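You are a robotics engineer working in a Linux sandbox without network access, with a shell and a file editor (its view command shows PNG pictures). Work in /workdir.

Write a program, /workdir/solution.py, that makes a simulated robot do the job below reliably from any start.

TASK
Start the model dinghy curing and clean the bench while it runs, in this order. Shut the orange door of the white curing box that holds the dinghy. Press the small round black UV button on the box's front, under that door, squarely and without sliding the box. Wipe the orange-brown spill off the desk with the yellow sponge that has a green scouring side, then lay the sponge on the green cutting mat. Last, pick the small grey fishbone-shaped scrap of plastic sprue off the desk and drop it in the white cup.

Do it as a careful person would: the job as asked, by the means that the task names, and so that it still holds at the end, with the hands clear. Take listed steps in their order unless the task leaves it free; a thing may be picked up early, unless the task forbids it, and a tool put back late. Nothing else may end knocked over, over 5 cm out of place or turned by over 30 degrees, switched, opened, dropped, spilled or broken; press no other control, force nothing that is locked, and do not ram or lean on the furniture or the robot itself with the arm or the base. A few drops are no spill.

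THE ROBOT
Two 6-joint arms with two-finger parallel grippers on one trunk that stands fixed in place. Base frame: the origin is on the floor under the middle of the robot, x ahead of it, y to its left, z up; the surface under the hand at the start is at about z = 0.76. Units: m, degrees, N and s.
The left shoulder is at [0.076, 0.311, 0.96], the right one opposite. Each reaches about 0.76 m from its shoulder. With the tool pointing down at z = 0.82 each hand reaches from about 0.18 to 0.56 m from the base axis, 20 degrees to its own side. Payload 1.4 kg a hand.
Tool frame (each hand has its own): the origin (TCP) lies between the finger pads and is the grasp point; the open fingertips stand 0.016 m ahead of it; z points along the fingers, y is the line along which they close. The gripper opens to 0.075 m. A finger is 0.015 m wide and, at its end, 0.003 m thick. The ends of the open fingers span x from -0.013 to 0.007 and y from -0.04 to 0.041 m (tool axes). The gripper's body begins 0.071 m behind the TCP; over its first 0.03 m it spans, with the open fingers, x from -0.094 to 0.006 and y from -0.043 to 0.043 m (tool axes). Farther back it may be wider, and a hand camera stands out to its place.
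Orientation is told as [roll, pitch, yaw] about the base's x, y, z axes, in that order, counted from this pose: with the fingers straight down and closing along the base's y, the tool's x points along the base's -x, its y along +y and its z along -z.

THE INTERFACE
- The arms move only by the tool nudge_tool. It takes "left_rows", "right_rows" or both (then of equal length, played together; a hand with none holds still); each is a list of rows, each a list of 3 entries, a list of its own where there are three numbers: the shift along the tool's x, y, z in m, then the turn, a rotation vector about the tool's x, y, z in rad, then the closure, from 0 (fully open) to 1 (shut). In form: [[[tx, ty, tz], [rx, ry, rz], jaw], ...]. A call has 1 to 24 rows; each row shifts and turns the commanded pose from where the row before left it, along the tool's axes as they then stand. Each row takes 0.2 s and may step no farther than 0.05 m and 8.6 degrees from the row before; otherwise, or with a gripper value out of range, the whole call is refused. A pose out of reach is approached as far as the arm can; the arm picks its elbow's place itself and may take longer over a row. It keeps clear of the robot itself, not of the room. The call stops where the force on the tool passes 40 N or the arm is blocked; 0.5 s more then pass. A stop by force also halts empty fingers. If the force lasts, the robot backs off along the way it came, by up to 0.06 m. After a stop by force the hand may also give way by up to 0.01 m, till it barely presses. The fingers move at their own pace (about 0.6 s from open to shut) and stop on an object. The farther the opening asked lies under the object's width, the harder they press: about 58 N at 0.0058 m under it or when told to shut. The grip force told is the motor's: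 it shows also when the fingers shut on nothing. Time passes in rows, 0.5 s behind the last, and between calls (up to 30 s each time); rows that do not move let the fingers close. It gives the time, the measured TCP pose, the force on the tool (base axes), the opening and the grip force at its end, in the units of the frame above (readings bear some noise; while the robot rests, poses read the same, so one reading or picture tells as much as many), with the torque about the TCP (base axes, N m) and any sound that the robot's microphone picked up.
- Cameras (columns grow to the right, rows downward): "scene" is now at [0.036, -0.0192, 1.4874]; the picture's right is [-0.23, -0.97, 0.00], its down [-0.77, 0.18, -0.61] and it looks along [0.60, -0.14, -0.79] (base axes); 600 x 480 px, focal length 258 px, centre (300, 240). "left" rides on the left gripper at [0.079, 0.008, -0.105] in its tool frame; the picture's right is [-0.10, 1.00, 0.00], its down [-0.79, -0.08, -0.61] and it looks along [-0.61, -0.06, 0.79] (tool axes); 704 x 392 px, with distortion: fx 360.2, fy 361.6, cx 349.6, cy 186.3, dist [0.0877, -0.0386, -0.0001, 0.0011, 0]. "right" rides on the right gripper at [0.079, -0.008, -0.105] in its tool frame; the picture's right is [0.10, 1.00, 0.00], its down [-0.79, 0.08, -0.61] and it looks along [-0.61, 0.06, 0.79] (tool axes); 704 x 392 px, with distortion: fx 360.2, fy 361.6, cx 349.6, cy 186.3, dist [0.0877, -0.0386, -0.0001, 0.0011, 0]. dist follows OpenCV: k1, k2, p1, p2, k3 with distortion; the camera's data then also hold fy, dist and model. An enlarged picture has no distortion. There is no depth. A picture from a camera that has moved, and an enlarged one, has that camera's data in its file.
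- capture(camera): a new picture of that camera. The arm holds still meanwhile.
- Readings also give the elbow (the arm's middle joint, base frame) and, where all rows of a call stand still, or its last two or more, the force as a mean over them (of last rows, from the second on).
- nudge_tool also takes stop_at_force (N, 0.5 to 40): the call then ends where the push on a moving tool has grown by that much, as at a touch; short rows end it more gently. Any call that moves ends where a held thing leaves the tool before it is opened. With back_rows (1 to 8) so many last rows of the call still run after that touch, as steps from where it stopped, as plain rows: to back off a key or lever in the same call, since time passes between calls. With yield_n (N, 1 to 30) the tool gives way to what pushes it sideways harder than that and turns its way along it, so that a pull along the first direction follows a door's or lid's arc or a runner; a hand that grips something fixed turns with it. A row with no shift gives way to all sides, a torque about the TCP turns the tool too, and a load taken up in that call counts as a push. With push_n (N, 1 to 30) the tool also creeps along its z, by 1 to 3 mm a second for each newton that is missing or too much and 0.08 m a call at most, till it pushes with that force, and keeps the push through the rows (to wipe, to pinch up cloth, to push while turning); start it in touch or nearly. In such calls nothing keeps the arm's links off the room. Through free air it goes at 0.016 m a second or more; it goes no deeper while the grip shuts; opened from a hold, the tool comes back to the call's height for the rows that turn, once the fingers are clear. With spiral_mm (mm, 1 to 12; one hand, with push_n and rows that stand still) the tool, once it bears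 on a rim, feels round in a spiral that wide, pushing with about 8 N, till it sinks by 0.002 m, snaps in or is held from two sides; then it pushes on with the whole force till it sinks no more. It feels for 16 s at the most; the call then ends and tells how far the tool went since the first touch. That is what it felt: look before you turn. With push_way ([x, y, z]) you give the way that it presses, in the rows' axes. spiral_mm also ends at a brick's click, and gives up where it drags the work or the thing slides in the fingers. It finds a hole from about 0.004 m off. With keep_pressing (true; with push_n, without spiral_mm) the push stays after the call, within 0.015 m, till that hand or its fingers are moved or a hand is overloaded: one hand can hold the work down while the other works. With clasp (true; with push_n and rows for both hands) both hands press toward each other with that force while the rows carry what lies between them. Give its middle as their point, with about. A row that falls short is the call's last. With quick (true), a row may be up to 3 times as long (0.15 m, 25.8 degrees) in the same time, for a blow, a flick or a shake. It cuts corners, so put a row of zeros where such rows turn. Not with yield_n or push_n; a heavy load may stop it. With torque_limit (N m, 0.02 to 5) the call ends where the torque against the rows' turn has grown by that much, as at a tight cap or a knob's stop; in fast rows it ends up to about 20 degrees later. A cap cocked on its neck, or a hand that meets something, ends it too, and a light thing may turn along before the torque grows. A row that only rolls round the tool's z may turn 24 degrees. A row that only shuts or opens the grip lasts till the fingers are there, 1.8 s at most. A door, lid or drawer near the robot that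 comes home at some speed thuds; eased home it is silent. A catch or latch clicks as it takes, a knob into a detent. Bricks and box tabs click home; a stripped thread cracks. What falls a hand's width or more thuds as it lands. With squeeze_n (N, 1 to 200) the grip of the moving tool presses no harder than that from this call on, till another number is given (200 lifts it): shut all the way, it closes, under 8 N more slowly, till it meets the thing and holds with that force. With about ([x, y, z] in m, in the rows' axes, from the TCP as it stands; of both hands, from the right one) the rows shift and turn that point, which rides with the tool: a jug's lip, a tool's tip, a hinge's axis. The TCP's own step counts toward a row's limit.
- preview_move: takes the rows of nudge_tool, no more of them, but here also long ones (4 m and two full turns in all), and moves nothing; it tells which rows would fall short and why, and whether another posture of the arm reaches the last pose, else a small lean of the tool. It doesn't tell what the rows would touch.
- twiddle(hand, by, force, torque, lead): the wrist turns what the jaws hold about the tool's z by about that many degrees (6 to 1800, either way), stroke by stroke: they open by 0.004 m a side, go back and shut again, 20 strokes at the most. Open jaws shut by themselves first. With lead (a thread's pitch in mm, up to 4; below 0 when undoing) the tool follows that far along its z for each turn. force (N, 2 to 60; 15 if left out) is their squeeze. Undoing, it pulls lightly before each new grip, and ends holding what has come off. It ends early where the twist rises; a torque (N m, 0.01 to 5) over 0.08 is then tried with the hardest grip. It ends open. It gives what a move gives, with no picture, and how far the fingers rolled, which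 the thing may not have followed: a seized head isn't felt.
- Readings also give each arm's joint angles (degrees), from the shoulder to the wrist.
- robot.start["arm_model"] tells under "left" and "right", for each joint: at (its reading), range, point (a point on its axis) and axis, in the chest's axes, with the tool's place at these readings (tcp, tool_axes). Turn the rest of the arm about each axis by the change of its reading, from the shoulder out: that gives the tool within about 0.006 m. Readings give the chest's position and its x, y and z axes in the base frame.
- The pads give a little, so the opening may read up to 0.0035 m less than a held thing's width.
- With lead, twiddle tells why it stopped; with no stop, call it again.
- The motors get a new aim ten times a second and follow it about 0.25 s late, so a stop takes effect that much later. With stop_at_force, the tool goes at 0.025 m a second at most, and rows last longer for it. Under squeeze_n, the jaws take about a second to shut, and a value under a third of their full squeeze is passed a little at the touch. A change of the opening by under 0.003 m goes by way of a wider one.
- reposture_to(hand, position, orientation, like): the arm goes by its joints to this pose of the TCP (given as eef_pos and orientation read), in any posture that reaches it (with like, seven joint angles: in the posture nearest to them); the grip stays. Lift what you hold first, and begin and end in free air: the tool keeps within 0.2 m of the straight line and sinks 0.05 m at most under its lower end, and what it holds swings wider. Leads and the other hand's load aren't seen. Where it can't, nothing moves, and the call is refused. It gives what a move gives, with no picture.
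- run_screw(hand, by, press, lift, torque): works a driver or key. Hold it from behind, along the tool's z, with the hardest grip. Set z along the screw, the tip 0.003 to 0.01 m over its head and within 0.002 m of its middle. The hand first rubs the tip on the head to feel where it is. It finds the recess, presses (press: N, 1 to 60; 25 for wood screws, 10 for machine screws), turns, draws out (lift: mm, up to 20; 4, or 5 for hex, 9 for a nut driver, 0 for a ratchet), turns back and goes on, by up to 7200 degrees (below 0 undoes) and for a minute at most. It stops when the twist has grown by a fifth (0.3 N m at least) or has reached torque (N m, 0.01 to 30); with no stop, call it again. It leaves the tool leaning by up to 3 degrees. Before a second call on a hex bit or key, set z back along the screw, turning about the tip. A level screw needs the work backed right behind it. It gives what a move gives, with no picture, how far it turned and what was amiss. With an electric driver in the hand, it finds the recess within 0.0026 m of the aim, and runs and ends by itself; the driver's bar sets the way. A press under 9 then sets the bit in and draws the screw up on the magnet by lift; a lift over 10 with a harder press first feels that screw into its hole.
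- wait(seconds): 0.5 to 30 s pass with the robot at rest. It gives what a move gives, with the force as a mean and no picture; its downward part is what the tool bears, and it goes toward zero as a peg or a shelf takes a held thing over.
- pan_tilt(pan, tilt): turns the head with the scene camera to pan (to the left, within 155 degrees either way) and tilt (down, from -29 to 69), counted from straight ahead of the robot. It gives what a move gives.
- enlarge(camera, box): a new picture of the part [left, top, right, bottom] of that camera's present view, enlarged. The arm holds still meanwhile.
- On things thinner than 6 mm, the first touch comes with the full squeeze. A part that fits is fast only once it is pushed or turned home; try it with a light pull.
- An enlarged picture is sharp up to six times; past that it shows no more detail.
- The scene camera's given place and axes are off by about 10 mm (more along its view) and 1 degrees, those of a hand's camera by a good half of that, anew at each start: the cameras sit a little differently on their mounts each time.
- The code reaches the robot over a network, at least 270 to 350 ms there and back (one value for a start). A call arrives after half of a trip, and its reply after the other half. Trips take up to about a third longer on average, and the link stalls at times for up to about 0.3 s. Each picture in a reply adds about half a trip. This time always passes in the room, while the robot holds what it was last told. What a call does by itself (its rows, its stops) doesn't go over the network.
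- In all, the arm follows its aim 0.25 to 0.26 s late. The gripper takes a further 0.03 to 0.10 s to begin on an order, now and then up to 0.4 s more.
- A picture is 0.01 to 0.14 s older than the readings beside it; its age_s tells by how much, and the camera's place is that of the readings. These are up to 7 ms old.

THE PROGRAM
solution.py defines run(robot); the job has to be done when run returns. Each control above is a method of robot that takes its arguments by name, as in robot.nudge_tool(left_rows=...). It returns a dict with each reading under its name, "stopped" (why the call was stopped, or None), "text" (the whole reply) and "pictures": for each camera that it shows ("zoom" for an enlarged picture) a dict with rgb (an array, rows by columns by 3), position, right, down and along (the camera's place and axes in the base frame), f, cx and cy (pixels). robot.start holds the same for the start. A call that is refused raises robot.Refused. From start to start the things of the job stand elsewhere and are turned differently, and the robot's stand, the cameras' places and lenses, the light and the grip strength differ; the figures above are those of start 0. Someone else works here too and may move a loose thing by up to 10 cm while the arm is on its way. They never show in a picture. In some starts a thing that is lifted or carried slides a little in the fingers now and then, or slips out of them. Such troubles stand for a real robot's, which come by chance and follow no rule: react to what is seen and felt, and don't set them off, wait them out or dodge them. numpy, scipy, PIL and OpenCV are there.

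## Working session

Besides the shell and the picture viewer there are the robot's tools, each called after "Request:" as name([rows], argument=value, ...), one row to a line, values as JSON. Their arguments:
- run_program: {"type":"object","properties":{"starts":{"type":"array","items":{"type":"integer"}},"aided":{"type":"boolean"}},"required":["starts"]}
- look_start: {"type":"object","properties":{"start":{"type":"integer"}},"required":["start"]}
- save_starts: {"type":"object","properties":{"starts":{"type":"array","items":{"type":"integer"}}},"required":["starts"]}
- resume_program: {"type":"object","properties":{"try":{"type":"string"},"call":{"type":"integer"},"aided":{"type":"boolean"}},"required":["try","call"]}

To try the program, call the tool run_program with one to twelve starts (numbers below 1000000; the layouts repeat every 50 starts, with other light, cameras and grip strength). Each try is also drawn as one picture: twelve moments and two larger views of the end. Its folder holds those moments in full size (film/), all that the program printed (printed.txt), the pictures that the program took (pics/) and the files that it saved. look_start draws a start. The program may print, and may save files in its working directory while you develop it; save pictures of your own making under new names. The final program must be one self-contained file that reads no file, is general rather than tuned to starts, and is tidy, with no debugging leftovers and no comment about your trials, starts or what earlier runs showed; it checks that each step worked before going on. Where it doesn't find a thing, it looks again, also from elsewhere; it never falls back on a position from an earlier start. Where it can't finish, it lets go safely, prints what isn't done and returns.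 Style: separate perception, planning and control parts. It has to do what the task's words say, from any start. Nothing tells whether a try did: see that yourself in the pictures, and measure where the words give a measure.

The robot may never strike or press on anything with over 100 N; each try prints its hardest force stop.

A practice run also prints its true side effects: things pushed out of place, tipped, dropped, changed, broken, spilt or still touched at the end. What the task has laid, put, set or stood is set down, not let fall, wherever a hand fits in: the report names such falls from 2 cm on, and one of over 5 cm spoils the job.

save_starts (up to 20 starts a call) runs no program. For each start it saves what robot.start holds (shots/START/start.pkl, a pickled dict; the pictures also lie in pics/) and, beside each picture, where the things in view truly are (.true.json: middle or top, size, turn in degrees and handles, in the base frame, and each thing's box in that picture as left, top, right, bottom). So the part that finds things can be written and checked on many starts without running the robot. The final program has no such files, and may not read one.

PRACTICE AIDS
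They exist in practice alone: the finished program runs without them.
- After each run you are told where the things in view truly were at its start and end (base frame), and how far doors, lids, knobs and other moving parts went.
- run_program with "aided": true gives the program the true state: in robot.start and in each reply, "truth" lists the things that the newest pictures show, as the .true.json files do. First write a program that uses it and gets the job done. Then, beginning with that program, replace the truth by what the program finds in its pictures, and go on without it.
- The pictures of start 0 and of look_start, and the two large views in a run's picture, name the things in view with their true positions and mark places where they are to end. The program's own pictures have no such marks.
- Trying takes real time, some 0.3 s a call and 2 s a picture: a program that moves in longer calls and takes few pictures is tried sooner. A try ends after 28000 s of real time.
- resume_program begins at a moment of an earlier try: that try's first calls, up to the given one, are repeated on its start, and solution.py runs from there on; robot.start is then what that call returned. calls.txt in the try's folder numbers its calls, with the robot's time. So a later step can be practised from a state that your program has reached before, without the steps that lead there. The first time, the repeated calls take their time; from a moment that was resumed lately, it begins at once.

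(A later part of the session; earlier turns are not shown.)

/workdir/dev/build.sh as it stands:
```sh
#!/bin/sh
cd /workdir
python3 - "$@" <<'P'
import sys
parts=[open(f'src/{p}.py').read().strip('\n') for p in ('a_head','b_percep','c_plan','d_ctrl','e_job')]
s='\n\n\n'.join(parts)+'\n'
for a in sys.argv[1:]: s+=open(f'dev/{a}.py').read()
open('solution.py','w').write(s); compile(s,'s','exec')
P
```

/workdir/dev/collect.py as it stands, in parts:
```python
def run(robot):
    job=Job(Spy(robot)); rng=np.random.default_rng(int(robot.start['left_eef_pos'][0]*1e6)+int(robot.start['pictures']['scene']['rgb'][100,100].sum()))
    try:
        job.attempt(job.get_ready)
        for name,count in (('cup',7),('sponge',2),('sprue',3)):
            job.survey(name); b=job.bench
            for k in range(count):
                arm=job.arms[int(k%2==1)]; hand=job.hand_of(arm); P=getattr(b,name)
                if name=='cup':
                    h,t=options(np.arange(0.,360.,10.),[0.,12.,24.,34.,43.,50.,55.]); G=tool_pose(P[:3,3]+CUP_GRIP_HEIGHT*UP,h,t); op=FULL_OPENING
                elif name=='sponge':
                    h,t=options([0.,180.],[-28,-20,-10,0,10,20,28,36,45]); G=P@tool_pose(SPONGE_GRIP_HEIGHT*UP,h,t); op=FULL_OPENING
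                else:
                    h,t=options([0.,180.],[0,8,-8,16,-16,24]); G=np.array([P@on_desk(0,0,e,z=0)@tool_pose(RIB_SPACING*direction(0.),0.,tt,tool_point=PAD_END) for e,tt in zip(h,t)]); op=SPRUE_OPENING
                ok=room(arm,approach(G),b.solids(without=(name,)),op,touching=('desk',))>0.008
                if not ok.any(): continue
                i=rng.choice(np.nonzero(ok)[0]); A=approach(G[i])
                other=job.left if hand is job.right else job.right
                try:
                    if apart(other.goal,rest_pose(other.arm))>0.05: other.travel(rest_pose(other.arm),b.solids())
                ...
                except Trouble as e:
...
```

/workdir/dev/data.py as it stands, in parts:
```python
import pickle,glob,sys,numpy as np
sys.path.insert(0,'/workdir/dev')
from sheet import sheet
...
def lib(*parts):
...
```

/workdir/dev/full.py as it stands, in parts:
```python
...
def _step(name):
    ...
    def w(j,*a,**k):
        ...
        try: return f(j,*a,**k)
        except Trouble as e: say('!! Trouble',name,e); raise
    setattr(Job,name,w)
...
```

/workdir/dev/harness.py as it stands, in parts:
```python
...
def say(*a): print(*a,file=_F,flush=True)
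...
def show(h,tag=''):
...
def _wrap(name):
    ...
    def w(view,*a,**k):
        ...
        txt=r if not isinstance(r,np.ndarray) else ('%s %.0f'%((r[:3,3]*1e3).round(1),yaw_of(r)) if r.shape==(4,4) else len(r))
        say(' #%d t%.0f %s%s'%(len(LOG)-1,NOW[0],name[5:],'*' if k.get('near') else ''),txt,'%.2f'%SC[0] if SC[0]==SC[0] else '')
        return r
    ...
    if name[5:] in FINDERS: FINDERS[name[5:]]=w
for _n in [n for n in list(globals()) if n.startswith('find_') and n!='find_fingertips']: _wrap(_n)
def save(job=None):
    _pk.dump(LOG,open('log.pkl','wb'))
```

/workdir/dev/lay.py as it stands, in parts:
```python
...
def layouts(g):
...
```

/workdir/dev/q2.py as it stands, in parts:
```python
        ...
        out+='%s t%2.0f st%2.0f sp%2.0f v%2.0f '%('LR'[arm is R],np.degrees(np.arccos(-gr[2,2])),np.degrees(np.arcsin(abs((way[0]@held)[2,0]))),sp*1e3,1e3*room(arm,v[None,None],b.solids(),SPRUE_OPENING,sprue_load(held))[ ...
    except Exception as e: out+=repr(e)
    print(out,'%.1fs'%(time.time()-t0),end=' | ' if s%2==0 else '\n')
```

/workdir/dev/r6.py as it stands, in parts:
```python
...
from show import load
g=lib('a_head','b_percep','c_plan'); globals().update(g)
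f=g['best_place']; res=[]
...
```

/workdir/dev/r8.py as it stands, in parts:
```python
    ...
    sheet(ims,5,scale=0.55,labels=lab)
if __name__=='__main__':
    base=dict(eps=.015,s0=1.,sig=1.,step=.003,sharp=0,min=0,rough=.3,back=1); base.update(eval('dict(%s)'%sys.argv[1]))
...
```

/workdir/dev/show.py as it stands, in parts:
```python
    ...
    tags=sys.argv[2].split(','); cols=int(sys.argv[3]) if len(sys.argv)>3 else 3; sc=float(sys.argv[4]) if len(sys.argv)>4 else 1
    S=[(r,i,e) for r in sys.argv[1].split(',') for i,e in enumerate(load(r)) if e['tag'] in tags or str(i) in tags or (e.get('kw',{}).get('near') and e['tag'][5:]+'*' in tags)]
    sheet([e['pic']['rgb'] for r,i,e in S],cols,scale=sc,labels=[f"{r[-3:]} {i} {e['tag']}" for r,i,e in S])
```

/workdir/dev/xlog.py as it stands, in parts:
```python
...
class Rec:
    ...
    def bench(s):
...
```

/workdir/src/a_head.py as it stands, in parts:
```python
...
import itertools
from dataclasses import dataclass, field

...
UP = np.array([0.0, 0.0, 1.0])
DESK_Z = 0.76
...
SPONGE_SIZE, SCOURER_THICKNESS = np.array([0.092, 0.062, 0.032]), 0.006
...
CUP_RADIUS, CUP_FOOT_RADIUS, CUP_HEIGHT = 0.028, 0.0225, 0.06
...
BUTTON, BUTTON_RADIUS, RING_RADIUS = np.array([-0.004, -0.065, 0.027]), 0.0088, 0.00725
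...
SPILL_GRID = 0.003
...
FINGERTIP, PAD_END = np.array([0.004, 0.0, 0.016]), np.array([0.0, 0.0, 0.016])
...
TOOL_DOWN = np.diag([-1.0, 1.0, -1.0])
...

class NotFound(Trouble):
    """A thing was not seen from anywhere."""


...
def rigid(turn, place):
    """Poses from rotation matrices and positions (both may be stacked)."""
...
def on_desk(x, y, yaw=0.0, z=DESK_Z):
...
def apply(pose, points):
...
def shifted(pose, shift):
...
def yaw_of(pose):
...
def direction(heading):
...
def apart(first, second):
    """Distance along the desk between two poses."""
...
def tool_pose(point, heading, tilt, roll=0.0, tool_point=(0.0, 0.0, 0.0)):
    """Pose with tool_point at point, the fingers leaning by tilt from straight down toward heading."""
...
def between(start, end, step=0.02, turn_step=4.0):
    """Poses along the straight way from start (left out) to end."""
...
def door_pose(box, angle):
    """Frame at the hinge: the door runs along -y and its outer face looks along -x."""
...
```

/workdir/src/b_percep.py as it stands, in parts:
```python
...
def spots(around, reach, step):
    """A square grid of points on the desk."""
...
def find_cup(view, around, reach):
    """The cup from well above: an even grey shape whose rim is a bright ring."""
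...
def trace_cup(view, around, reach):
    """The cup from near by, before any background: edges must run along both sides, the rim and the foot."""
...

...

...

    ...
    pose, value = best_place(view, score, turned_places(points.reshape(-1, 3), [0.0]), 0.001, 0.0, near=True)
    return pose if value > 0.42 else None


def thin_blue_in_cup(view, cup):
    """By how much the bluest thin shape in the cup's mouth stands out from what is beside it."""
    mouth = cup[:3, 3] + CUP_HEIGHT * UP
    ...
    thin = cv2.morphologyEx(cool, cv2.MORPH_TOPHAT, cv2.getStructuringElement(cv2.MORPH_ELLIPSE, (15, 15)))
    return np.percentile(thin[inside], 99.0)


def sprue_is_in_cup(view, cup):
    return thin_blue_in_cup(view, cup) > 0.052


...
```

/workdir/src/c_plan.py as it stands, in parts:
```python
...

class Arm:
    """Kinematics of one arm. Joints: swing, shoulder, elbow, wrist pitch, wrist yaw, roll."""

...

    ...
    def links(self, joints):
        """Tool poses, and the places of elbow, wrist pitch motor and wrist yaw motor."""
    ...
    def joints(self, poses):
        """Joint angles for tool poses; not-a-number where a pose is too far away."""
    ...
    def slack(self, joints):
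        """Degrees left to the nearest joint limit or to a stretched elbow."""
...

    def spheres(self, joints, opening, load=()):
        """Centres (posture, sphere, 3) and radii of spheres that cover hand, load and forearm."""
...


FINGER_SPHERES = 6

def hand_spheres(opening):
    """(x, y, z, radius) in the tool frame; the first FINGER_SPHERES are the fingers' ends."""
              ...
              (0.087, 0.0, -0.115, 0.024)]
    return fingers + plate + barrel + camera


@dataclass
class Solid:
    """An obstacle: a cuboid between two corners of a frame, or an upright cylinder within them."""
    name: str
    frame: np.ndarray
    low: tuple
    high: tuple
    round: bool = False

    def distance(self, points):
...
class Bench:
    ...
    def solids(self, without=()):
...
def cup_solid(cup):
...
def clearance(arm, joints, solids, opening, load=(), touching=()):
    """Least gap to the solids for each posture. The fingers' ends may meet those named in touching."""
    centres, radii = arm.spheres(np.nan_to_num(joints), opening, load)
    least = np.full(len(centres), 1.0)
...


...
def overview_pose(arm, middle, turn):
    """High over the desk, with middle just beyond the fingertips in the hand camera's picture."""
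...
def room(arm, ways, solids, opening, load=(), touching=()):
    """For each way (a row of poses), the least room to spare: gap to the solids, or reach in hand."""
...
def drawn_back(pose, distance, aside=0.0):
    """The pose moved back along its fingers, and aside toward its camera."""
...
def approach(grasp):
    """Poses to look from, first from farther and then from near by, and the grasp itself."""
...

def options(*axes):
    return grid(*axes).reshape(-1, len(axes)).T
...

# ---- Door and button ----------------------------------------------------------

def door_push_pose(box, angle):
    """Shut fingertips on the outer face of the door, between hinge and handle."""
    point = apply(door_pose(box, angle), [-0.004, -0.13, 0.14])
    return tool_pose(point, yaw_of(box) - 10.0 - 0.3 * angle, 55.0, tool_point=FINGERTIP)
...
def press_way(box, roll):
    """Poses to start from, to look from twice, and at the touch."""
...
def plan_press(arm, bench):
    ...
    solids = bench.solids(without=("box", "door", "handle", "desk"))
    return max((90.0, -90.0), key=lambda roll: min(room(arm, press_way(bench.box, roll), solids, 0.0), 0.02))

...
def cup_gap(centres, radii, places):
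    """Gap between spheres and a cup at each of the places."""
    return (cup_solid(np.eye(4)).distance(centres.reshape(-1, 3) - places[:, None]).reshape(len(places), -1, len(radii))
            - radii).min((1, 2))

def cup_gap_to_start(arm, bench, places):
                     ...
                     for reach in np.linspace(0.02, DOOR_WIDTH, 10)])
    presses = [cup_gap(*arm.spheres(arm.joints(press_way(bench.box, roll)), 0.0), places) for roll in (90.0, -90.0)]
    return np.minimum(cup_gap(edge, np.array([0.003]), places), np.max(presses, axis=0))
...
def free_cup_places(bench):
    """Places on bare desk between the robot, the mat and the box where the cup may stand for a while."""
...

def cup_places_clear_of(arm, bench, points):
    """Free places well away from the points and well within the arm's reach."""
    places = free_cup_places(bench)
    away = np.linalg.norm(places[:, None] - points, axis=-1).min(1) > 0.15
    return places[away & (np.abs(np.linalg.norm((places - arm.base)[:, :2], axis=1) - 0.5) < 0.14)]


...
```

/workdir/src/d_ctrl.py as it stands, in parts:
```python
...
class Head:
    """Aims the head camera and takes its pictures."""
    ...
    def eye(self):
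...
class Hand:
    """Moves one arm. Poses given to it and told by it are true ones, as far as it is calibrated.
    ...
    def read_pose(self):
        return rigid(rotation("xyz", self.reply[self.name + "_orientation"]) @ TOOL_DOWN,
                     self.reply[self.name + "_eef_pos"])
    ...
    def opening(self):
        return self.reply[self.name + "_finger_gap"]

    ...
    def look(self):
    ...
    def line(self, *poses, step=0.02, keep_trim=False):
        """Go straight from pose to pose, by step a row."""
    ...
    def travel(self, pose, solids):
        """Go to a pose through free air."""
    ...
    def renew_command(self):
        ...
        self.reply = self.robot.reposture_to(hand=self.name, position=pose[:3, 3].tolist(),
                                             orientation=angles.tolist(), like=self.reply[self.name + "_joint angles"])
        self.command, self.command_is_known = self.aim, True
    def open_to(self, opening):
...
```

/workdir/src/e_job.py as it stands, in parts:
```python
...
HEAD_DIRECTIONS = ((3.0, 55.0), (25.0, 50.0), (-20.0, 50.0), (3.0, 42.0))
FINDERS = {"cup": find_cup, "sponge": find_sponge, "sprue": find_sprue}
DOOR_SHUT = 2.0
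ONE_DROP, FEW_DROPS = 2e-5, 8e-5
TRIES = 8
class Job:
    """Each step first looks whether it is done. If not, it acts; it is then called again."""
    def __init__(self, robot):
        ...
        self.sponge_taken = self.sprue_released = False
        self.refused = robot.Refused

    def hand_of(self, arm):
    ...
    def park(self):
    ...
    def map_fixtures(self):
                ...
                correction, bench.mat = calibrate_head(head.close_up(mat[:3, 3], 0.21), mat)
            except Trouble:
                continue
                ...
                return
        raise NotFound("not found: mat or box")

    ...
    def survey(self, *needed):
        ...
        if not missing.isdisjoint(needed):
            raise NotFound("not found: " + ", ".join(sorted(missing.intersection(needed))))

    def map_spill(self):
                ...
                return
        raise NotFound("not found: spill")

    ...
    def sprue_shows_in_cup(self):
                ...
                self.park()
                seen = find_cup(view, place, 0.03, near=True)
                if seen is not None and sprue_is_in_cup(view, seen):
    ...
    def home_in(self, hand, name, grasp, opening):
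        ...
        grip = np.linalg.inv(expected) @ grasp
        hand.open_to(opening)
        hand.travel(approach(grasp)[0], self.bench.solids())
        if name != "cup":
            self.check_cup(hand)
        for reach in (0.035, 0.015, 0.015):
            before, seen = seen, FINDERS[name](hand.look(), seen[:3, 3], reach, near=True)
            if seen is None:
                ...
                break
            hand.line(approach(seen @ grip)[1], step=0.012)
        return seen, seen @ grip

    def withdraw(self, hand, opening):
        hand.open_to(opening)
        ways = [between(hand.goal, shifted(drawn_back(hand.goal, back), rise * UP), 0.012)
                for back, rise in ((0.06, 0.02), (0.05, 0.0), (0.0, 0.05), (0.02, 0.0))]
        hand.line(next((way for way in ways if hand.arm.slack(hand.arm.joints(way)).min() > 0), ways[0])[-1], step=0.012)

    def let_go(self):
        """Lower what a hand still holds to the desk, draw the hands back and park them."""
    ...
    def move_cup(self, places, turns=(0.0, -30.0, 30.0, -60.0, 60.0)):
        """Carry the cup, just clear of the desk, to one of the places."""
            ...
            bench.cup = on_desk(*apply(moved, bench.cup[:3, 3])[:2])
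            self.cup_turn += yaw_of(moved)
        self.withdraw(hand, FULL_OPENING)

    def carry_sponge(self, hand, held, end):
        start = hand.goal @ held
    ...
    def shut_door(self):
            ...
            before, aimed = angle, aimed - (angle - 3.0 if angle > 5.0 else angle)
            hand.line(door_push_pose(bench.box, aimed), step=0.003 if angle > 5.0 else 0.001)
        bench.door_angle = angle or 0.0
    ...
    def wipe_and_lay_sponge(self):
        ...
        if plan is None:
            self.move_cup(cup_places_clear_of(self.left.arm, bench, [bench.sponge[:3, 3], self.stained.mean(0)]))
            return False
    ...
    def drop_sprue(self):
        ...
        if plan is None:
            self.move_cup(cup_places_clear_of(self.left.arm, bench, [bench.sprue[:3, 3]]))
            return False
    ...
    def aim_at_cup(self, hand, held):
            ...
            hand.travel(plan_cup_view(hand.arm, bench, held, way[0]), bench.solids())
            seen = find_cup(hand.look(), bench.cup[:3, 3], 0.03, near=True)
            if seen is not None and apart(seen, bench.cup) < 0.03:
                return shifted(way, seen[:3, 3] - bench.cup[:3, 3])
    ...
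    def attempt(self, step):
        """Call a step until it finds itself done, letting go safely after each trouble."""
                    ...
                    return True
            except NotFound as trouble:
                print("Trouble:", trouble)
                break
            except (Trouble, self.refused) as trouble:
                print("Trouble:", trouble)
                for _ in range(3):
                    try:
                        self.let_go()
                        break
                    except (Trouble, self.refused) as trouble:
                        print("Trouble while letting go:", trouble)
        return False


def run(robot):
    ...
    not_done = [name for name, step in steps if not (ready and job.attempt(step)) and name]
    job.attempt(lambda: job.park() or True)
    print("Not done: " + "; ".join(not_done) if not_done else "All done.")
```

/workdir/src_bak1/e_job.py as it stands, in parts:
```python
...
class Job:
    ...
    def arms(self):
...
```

```bash
cd /workdir; python3 - <<'P'
import re
def sub(p,*pairs):
    s=open(p).read()
    for a,b in pairs:
        assert s.count(a)==1,(p,a,s.count(a))
        s=s.replace(a,b)
    open(p,'w').write(s)
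# move Arm into geometry, its spheres into planning as a function
s=open('src/c_plan.py').read()
i=s.index('class Arm:'); j=s.index('    def spheres(self, joints'); k=s.index('FINGER_SPHERES = 6')
arm=s[i:j].rstrip()+'\n'
s=s[:i]+s[k:]
s=s.replace('''    return fingers + plate + barrel + camera
''','''    return fingers + plate + barrel + camera


def arm_spheres(arm, joints, opening, load=()):
    """Centres (posture, sphere, 3) and radii of spheres that cover hand, load and forearm."""
    tool, elbow, pitch_motor, yaw_motor = arm.links(np.nan_to_num(joints))
    hand = np.array(hand_spheres(opening) + list(load))
    centres = np.einsum("nij,sj->nsi", tool[:, :3, :3], hand[:, :3]) + tool[:, None, :3, 3]
    forearm = [elbow + part * (pitch_motor - elbow) for part in np.linspace(0.0, 1.0, 5)]
    return np.concatenate([centres, np.stack(forearm + [yaw_motor], 1)], 1), np.r_[hand[:, 3], [0.045] * 5, 0.04]
''')
s=s.replace('arm.spheres(np.nan_to_num(joints), ','arm_spheres(arm, joints, ').replace('*arm.spheres(arm.joints','*arm_spheres(arm, arm.joints')
open('src/c_plan.py','w').write(s)
open('src/a_head.py','a').write('\n\n'+arm)
sub('src/a_head.py',('''class NotFound(Trouble):
    """A thing was not seen from anywhere."""''','''class DeadEnd(Trouble):
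    """Trying the step again would not help."""'''),('from dataclasses import dataclass, field','from dataclasses import dataclass, field, replace\nfrom functools import partial'))
sub('src/b_percep.py',('value > 0.42 else','value > 0.38 else'),
('''def thin_blue_in_cup(view, cup):
    """By how much the bluest thin shape in the cup's mouth stands out from what is beside it."""''','''def sprue_is_in_cup(view, cup):
    """Whether a thin shape that is bluer than the cup shows in its mouth."""'''),
('''    return np.percentile(thin[inside], 99.0)


def sprue_is_in_cup(view, cup):
    return thin_blue_in_cup(view, cup) > 0.052
''','''    return np.percentile(thin[inside], 99.0) > 0.052
'''))
sub('src/c_plan.py',('''def options(*axes):''','''def plan_withdrawal(arm, tool, solids, opening):
    """A pose back and up from the tool's, as far as reach and room allow."""
    ends = [shifted(drawn_back(tool, back), rise * UP)
            for back, rise in ((0.06, 0.02), (0.05, 0.0), (0.02, 0.04), (0.0, 0.05), (0.02, 0.0))]
    spare = [room(arm, between(tool, end, 0.012), solids, opening) for end in ends]
    return ends[np.argmax(np.minimum(spare, max(spare) - 0.002))]


def options(*axes):'''),
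('''    return (cup_solid(np.eye(4)).distance(centres.reshape(-1, 3) - places[:, None]).reshape(len(places), -1, len(radii))
            - radii).min((1, 2))''','''    distances = cup_solid(np.eye(4)).distance(centres.reshape(-1, 3) - places[:, None])
    return (distances.reshape(len(places), -1, len(radii)) - radii).min((1, 2))'''),
('''    presses = [cup_gap(*arm_spheres(arm, arm.joints(press_way(bench.box, roll)), 0.0), places) for roll in (90.0, -90.0)]''',
'''    presses = [cup_gap(*arm_spheres(arm, arm.joints(press_way(bench.box, roll)), 0.0), places) for roll in PRESS_ROLLS]'''),
('return max((90.0, -90.0), key','return max(PRESS_ROLLS, key'),
('''# ---- Door and button ----------------------------------------------------------
''','''# ---- Door and button ----------------------------------------------------------

PRESS_ROLLS = (90.0, -90.0)

'''),
('''def cup_places_clear_of(arm, bench, points):
    """Free places well away from the points and well within the arm's reach."""
    places = free_cup_places(bench)
    away = np.linalg.norm(places[:, None] - points, axis=-1).min(1) > 0.15
    return places[away & (np.abs(np.linalg.norm((places - arm.base)[:, :2], axis=1) - 0.5) < 0.14)]
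''','''def cup_places_that_allow(plan, arms, bench):
    """A few free places for the cup, near its present one, with which the plan succeeds."""
    places = free_cup_places(bench)
    found = []
    for _ in range(16):
        if len(found) == 3 or not len(places):
            break
        place = places[np.argmin(np.abs(np.linalg.norm(places - bench.cup[:3, 3], axis=1) - 0.07))]
        places = places[np.linalg.norm(places - place, axis=1) > 0.05]
        if plan(arms, replace(bench, cup=on_desk(*place[:2]))) is not None:
            found.append(place)
    return np.array(found)
'''))
sub('src/e_job.py',
('''FINDERS = {"cup": find_cup, "sponge": find_sponge, "sprue": find_sprue}
''','''FINDERS = {"cup": find_cup, "sponge": find_sponge, "sprue": find_sprue}
NEAR_FINDERS = {"cup": trace_cup, "sponge": partial(find_sponge, near=True), "sprue": partial(find_sprue, near=True)}
'''),
("        self.refused = robot.Refused\n",""),
('raise NotFound("not found: mat or box")','raise DeadEnd("not found: mat or box")'),
('raise NotFound("not found: " +','raise DeadEnd("not found: " +'),
('raise NotFound("not found: spill")','raise DeadEnd("not found: spill")'),
('seen = find_cup(view, place, 0.03, near=True)','seen = trace_cup(view, place, 0.03)'),
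('''        hand.open_to(opening)
        hand.travel(approach(grasp)[0], self.bench.solids())
''','''        self.bench.tried_grasps.append(grasp)
        hand.open_to(opening)
        hand.travel(approach(grasp)[0], self.bench.solids())
'''),
('FINDERS[name](hand.look(), seen[:3, 3], reach, near=True)','NEAR_FINDERS[name](hand.look(), seen[:3, 3], reach)'),
('''            hand.line(approach(seen @ grip)[1], step=0.012)
        return seen, seen @ grip
''','''            hand.line(approach(seen @ grip)[1], step=0.012)
        return seen, seen @ grip
'''),
('''        ways = [between(hand.goal, shifted(drawn_back(hand.goal, back), rise * UP), 0.012)
                for back, rise in ((0.06, 0.02), (0.05, 0.0), (0.0, 0.05), (0.02, 0.0))]
        hand.line(next((way for way in ways if hand.arm.slack(hand.arm.joints(way)).min() > 0), ways[0])[-1], step=0.012)
''','''        hand.line(plan_withdrawal(hand.arm, hand.goal, self.bench.solids(), opening), step=0.012)
'''),
('''            self.cup_turn += yaw_of(moved)
''','''            self.cup_turn += yaw_of(moved)
        bench.tried_grasps.clear()
'''),
('step=0.003 if angle > 5.0 else 0.001)','step=0.003 if angle > 5.0 else 0.0005)'),
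('self.move_cup(cup_places_clear_of(self.left.arm, bench, [bench.sponge[:3, 3], self.stained.mean(0)]))','self.make_room_for(plan_sponge_grasp, "sponge")'),
('self.move_cup(cup_places_clear_of(self.left.arm, bench, [bench.sprue[:3, 3]]))','self.make_room_for(plan_sprue_grasp, "sprue")'),
('''    def carry_sponge(self''','''    def make_room_for(self, plan, name):
        places = cup_places_that_allow(plan, self.arms, self.bench)
        if not len(places):
            raise DeadEnd("the %s is out of reach" % name)
        self.move_cup(places)

    def carry_sponge(self'''),
('seen = find_cup(hand.look(), bench.cup[:3, 3], 0.03, near=True)','seen = trace_cup(hand.look(), bench.cup[:3, 3], 0.035)'),
('apart(seen, bench.cup) < 0.03:','apart(seen, bench.cup) < 0.035:'),
('''            except NotFound as trouble:
                print("Trouble:", trouble)
                break
            except (Trouble, self.refused) as trouble:
                print("Trouble:", trouble)
                for _ in range(3):
                    try:
                        self.let_go()
                        break
                    except (Trouble, self.refused) as trouble:
                        print("Trouble while letting go:", trouble)
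        return False
''','''            except Exception as trouble:
                print("Trouble:", trouble)
                self.recover()
                if isinstance(trouble, DeadEnd):
                    break
        return False

    def recover(self):
        for _ in range(3):
            try:
                return self.let_go()
            except Exception as trouble:
                print("Trouble while letting go:", trouble)
'''),
('''    job.attempt(lambda: job.park() or True)
''','''    job.recover()
'''))
P
cat > dev/fake.py <<'P'
"""Offline stand-in: perfect arms, true perception, person moves and slips."""
import sys,time,io,contextlib,types,traceback; sys.path.insert(0,'/workdir/dev')
from data import *
from lay import layouts
import warnings; warnings.filterwarnings('ignore')
g=lib('a_head','b_percep','c_plan','d_ctrl','e_job'); globals().update(g); M=sys.modules['lib']
B=layouts(g); NAMES=('cup','sponge','sprue'); RAD=dict(cup=.028,sponge=.056,sprue=.033)
class W: pass
def free(w,name,p,loose=0.0):
    b=w.b; x=p[:3,3]
    if x[0]<b.mat[0,3]-0.17 or x[1]>b.mat[1,3]+0.53: return False
    for n in NAMES:
        if n!=name and getattr(b,n) is not None and apart(p,getattr(b,n))<RAD[n]+RAD[name]+0.008: return False
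    for s in b.solids(without=('desk','cup','sponge','stand')):
        if s.distance((x+np.array([[0,0,.02],[0,0,.058 if name=='cup' else .02]]))).min()<RAD[name]+0.012: return False
    if len(b.spill) and np.linalg.norm(b.spill-x,axis=1).min()<RAD[name]*0.6: return False
    return True
def world(seed):
    rng=np.random.default_rng(seed); w=W(); w.rng=rng; src=B[seed%40]; b=w.b=replace(src,tried_grasps=[])
    c=b.spill.mean(0); pts=spots(c,0.06,SPILL_GRID).reshape(-1,3); b.spill=pts[np.hypot((pts[:,0]-c[0])/.04,(pts[:,1]-c[1])/.047)<1]
    if seed>=1000:
        for n in NAMES: setattr(b,n,None)
        for n in NAMES:
            for _ in range(200):
                o=B[rng.integers(40)]; p=on_desk(*((getattr(o,n)-o.mat+b.mat)[:2,3]+rng.normal(0,.008,2)),rng.uniform(-90,90))
                if free(w,n,p) and all(getattr(b,m) is None or apart(p,getattr(b,m))>0.1 for m in NAMES): break
            setattr(b,n,p)
    w.home=b.cup.copy(); w.mover=rng.choice(['cup','cup','sprue','sponge',None]) if MOVE else None; w.slip=SLIP*(rng.random()<0.5)
    w.pressed=False; w.incup=False; w.held={}; w.notes=[]; w.hits={}; w.t=0
    return w
class Robot:
    class Refused(Exception): pass
    def __init__(s,w):
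        s.w=w; s.P=dict(left=tool_pose(np.array([.258,.47,1.01]),0,0),right=tool_pose(np.array([.3,-.144,1.01]),0,0)); s.gap=dict(left=.075,right=.075); s.start=s.reply('')
    def reply(s,text):
        r=dict(stopped=None,text=text)
        for n,P in s.P.items():
            r[n+'_eef_pos']=P[:3,3].copy(); r[n+'_orientation']=Rotation.from_matrix(P[:3,:3]@TOOL_DOWN).as_euler('xyz',degrees=True); r[n+'_finger_gap']=s.gap[n]; r[n+'_force']=[0,0,0]; r[n+'_joint angles']=[0]*7
        return r
    def reposture_to(s,**k): return s.reply('')
    def nudge_tool(s,squeeze_n=None,**k):
        (key,rows),=k.items(); n=key[:-5]; w=s.w; b=w.b; text=''; arm=Arm(1 if n=='left' else -1); w.t+=1.0+0.2*len(rows); Ps=[]
        for sh,tu,jaw in rows:
            P=s.P[n]=s.P[n]@rigid(Rotation.from_rotvec(tu).as_matrix(),sh); tcp=P[:3,3]; want=.075*(1-jaw); Ps.append(P)
            if n in w.held:
                name,H=w.held[n]; X=P@H
                if want>s.gap[n] or (X[2,3]>DESK_Z+0.005 and w.rng.random()<w.slip):
                    if want<=s.gap[n]: w.notes.append('slip:'+name); w.slip*=.3
                    elif X[2,3]>DESK_Z+0.02 and name!='sprue': w.notes.append('FALL:'+name)
                    del w.held[n]; setattr(b,name,on_desk(*X[:2,3],yaw_of(X)))
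                    if name=='sprue' and apart(X,b.cup)<0.02: w.incup=True; b.sprue=None
                elif name=='sponge' and X[2,3]<DESK_Z+0.001 and len(b.spill):
                    b.spill=b.spill[(np.abs(apply(np.linalg.inv(X),b.spill)[:,:2])>SPONGE_SIZE[:2]/2).any(1)]
            elif squeeze_n:
                for name,width in (('cup',.052),('sponge',.04),('sprue',.025)):
                    X=getattr(b,name)
                    if X is not None and np.linalg.norm((X-P)[:2,3])<(0.035 if name=='sprue' else 0.015) and tcp[2]<DESK_Z+.06:
                        w.held[n]=(name,np.linalg.inv(P)@X); s.gap[n]=width; setattr(b,name,None); break
            if n not in w.held: s.gap[n]=want
            tip=apply(P,FINGERTIP); loc=apply(np.linalg.inv(door_pose(b.box,b.door_angle)),tip)
            if -0.004<loc[0]<0.02 and -0.2<loc[1]<0 and .05<loc[2]<.19 and want<.01:
                b.door_angle=max(0,b.door_angle-np.degrees((loc[0]+.004)/-loc[1]))
                if b.cup is not None and min(s_.distance(b.cup[:3,3]+[0,0,.058]) for s_ in b.solids() if s_.name=='door')<CUP_RADIUS: w.hits['door>cup']=-1
            if np.linalg.norm(tip-apply(b.box,BUTTON+[.001,0,0]))<.001 and b.door_angle<2: w.pressed=True; text='heard: click'
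            if w.mover and getattr(b,w.mover) is not None and np.linalg.norm(tcp-getattr(b,w.mover)[:3,3])<0.2:
                X=getattr(b,w.mover)
                for _ in range(30):
                    Y=on_desk(*(X[:3,3]+w.rng.uniform(.055,.095)*direction(w.rng.uniform(0,360)))[:2],yaw_of(X)+w.rng.uniform(-20,20))
                    if free(w,w.mover,Y):
                        setattr(b,w.mover,Y); w.notes.append('moved:%s%s'%(w.mover,((Y-b.box)[:2,3]*1e3).round().astype(int)))
                        if w.mover=='cup': w.home=Y if apart(X,w.home)<.03 else w.home
                        break
                w.mover=None
        J=arm.joints(np.array(Ps))
        if arm.slack(J).min()<-0.5: w.hits['reach']=arm.slack(J).min()
        for sol in b.solids(without=('desk',)):
            c,r=arm_spheres(arm,J,s.gap[n]); d=(sol.distance(c)-r)[:,FINGER_SPHERES if sol.name in('box','door','sponge') else 0:].min()
            if d<-0.002 and not (sol.name in('door','handle') and s.gap[n]<.01): w.hits[sol.name]=round(min(w.hits.get(sol.name,0),d*1e3))
        return s.reply(text)
def patch(w):
    b=w.b
    def finder(name):
        def f(view,around,reach,near=False):
            X=getattr(b,name)
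            if X is None or np.abs(X[:2,3]-around[:2]).max()>reach+.004: return None
            return on_desk(*(X[:2,3]+w.rng.normal(0,.0005,2)),0 if name=='cup' else (yaw_of(X)+90)%180-90)
        return f
    for n in NAMES: M.FINDERS[n]=M.NEAR_FINDERS[n]=finder(n)
    M.find_cup=M.trace_cup=finder('cup'); M.find_door_angle=lambda v,box: b.door_angle; M.find_button=lambda v,box: b.box
    M.read_display=lambda v,box: np.array([1.,0]) if not w.pressed else np.array([0,1.]); M.sprue_is_in_cup=lambda v,c: w.incup
    M.find_spill=lambda *a: b.spill.copy()
    M.is_wet=lambda v,p: (np.linalg.norm(p[0][:,None]-b.spill,axis=-1).min(1,initial=1)<1e-4)[None]
    Head.turn=lambda *a: None; Head.close_up=lambda *a: None; Head.eye=np.array([.03,0,1.49]); Hand.look=lambda h: None
    def fix(j): j.bench.mat,j.bench.box,j.home_direction=b.mat,b.box,HEAD_DIRECTIONS[0]
    def cal(j,h):
        for t in (-20.,20.): h.travel(overview_pose(h.arm,b.mat[:3,3],t),j.bench.solids())
        j.arms.append(h.arm)
    Job.map_fixtures=fix; Job.calibrate=cal
MOVE,SLIP=1,0.0
def one(seed):
    w=world(seed); patch(w); out=io.StringIO(); t0=time.time(); c0=(w.b.cup-w.b.box)[:2,3]
    with contextlib.redirect_stdout(out): run(Robot(w))
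    b=w.b; ok=b.door_angle<2 and w.pressed and w.incup and len(b.spill)<5 and b.sponge is not None and np.abs((b.sponge-b.mat)[:2,3]).max()<.1 and b.cup is not None and apart(b.cup,w.home)<.05
    from collections import Counter
    T=Counter(l.replace('Trouble: ','') for l in out.getvalue().splitlines() if l!='All done.')
    return seed,ok,w.notes,w.hits,dict(T),w.t,time.time()-t0,c0,b.box[:2,3]
if __name__=='__main__':
    from multiprocessing import Pool
    MOVE,SLIP=int(sys.argv[2]),float(sys.argv[3]); seeds=eval(sys.argv[1]); R=Pool(2).map(one,list(seeds),chunksize=2)
    for seed,ok,notes,hits,T,t,dt,c0,bx in R:
        if not ok or hits or any(n[0]=='F' for n in notes) or sum(T.values())>len(notes) or len(R)<6: print(seed,'ok' if ok else 'FAIL','box',bx,'cup',(c0*1e3).round(),notes,hits,T)
    print(sum(r[1] for r in R),'of',len(R),'time',np.percentile([r[5] for r in R],[50,100]).round(),'cpu',np.percentile([r[6] for r in R],[50,100]).round())
P
export OMP_NUM_THREADS=1 OPENBLAS_NUM_THREADS=1; time python3 dev/fake.py 'range(40)' 0 0 | cut -c1-330
```

```text
40 of 40 time [228. 256.] cpu [2. 6.]
real	0m38.264s
user	1m12.166s
sys	0m0.771s
```

```bash
cd /workdir; export OMP_NUM_THREADS=1 OPENBLAS_NUM_THREADS=1; python3 dev/fake.py 'range(1000,1160)' 0 0 | cut -c1-300; echo; python3 dev/fake.py 'range(240)' 1 0 | cut -c1-300
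```

```text
1016 ok box [0.65 0.12] cup [-51. -62.] [] {} {'no free way for the arm': 2}
1020 ok box [0.65 0.17] cup [-140. -110.] [] {} {'no free way for the arm': 1}
1049 ok box [0.65 0.17] cup [ -55. -241.] [] {} {'there is no way to carry the sponge': 1}
1080 FAIL box [0.7  0.12] cup [ -21. -241.] [] {} {'the sprue is out of reach': 1, 'Not done: drop the sprue in the cup': 1}
1120 ok box [0.7  0.12] cup [-48. -61.] [] {} {'there is no room to move the cup': 8}
1121 ok box [0.7  0.22] cup [-78. -91.] [] {} {'there is no room to move the cup': 8}
159 of 160 time [227. 268.] cpu [2. 4.]

13 ok box [0.65 0.22] cup [-180. -205.] [] {} {'there is no way to carry the sponge': 1}
48 FAIL box [0.7  0.22] cup [-83. -96.] ['moved:cup[-62 -13]'] {} {'the cup is not where it was': 1, 'there is no room to move the cup': 15, 'Not done: shut the door; press the UV button': 1}
61 FAIL box [0.7  0.17] cup [ -86. -122.] ['moved:sprue[-77 -33]'] {} {'the sprue is out of reach': 1, 'Not done: drop the sprue in the cup': 1}
101 FAIL box [0.7  0.17] cup [ -86. -122.] ['moved:cup[-71 -29]'] {} {'the cup is not where it was': 1, 'there is no room to move the cup': 15, 'the sprue is out of reach': 1, 'Not done: shut the door; press the UV button; drop the sprue in the cup': 1}
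120 ok box [0.7  0.12] cup [ -67. -157.] ['moved:cup[-109  -96]'] {} {'the cup is not where it was': 1, 'there is no way to carry the sponge': 1}
126 ok box [0.65 0.17] cup [ -48. -129.] ['moved:cup[-64 -69]'] {} {'the cup is not where it was': 1, 'there is no room to move the cup': 8}
128 ok box [0.7  0.22] cup [-83. -96.] ['moved:sponge[-244 -206]'] {'sponge': -6} {}
173 ok box [0.65 0.22] cup [-180. -205.] [] {} {'there is no way to carry the sponge': 1}
200 ok box [0.7  0.12] cup [ -67. -157.] ['moved:cup[-106 -115]'] {} {'the cup is not where it was': 1, 'there is no way to carry the sponge': 1}
237 of 240 time [228. 308.] cpu [2. 7.]
```

```bash
cd /workdir; python3 - <<'P'
s=open('dev/harness.py').read()
s=s.replace("""name[5:],'*' if k.get('near') else '')""","""name[5:],'*' if k.get('near') or name=='trace_cup' else '')""")
s=s.replace("if n.startswith('find_') and","if n.startswith(('find_','trace_')) and")
s=s.replace("def save(job=None):","NEAR_FINDERS.update(cup=trace_cup,sponge=partial(find_sponge,near=True),sprue=partial(find_sprue,near=True))\ndef save(job=None):")
open('dev/harness.py','w').write(s)
s=open('dev/full.py').read()
s=s.replace("except Trouble as e: say('!! Trouble',name,e); raise","""except Exception as e:
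            say('!! Trouble',name,e)
            if not isinstance(e,Trouble): import traceback; say(traceback.format_exc())
            raise""")
open('dev/full.py','w').write(s)
s=open('dev/show.py').read()
s=s.replace("or (e.get('kw',{}).get('near') and e['tag'][5:]+'*' in tags)","or (e.get('kw',{}).get('near') and e['tag'][5:]+'*' in tags) or (e['tag']=='trace_cup' and 'cup*' in tags)")
open('dev/show.py','w').write(s)
P
dev/build.sh harness full
```

```text
(no output)
```

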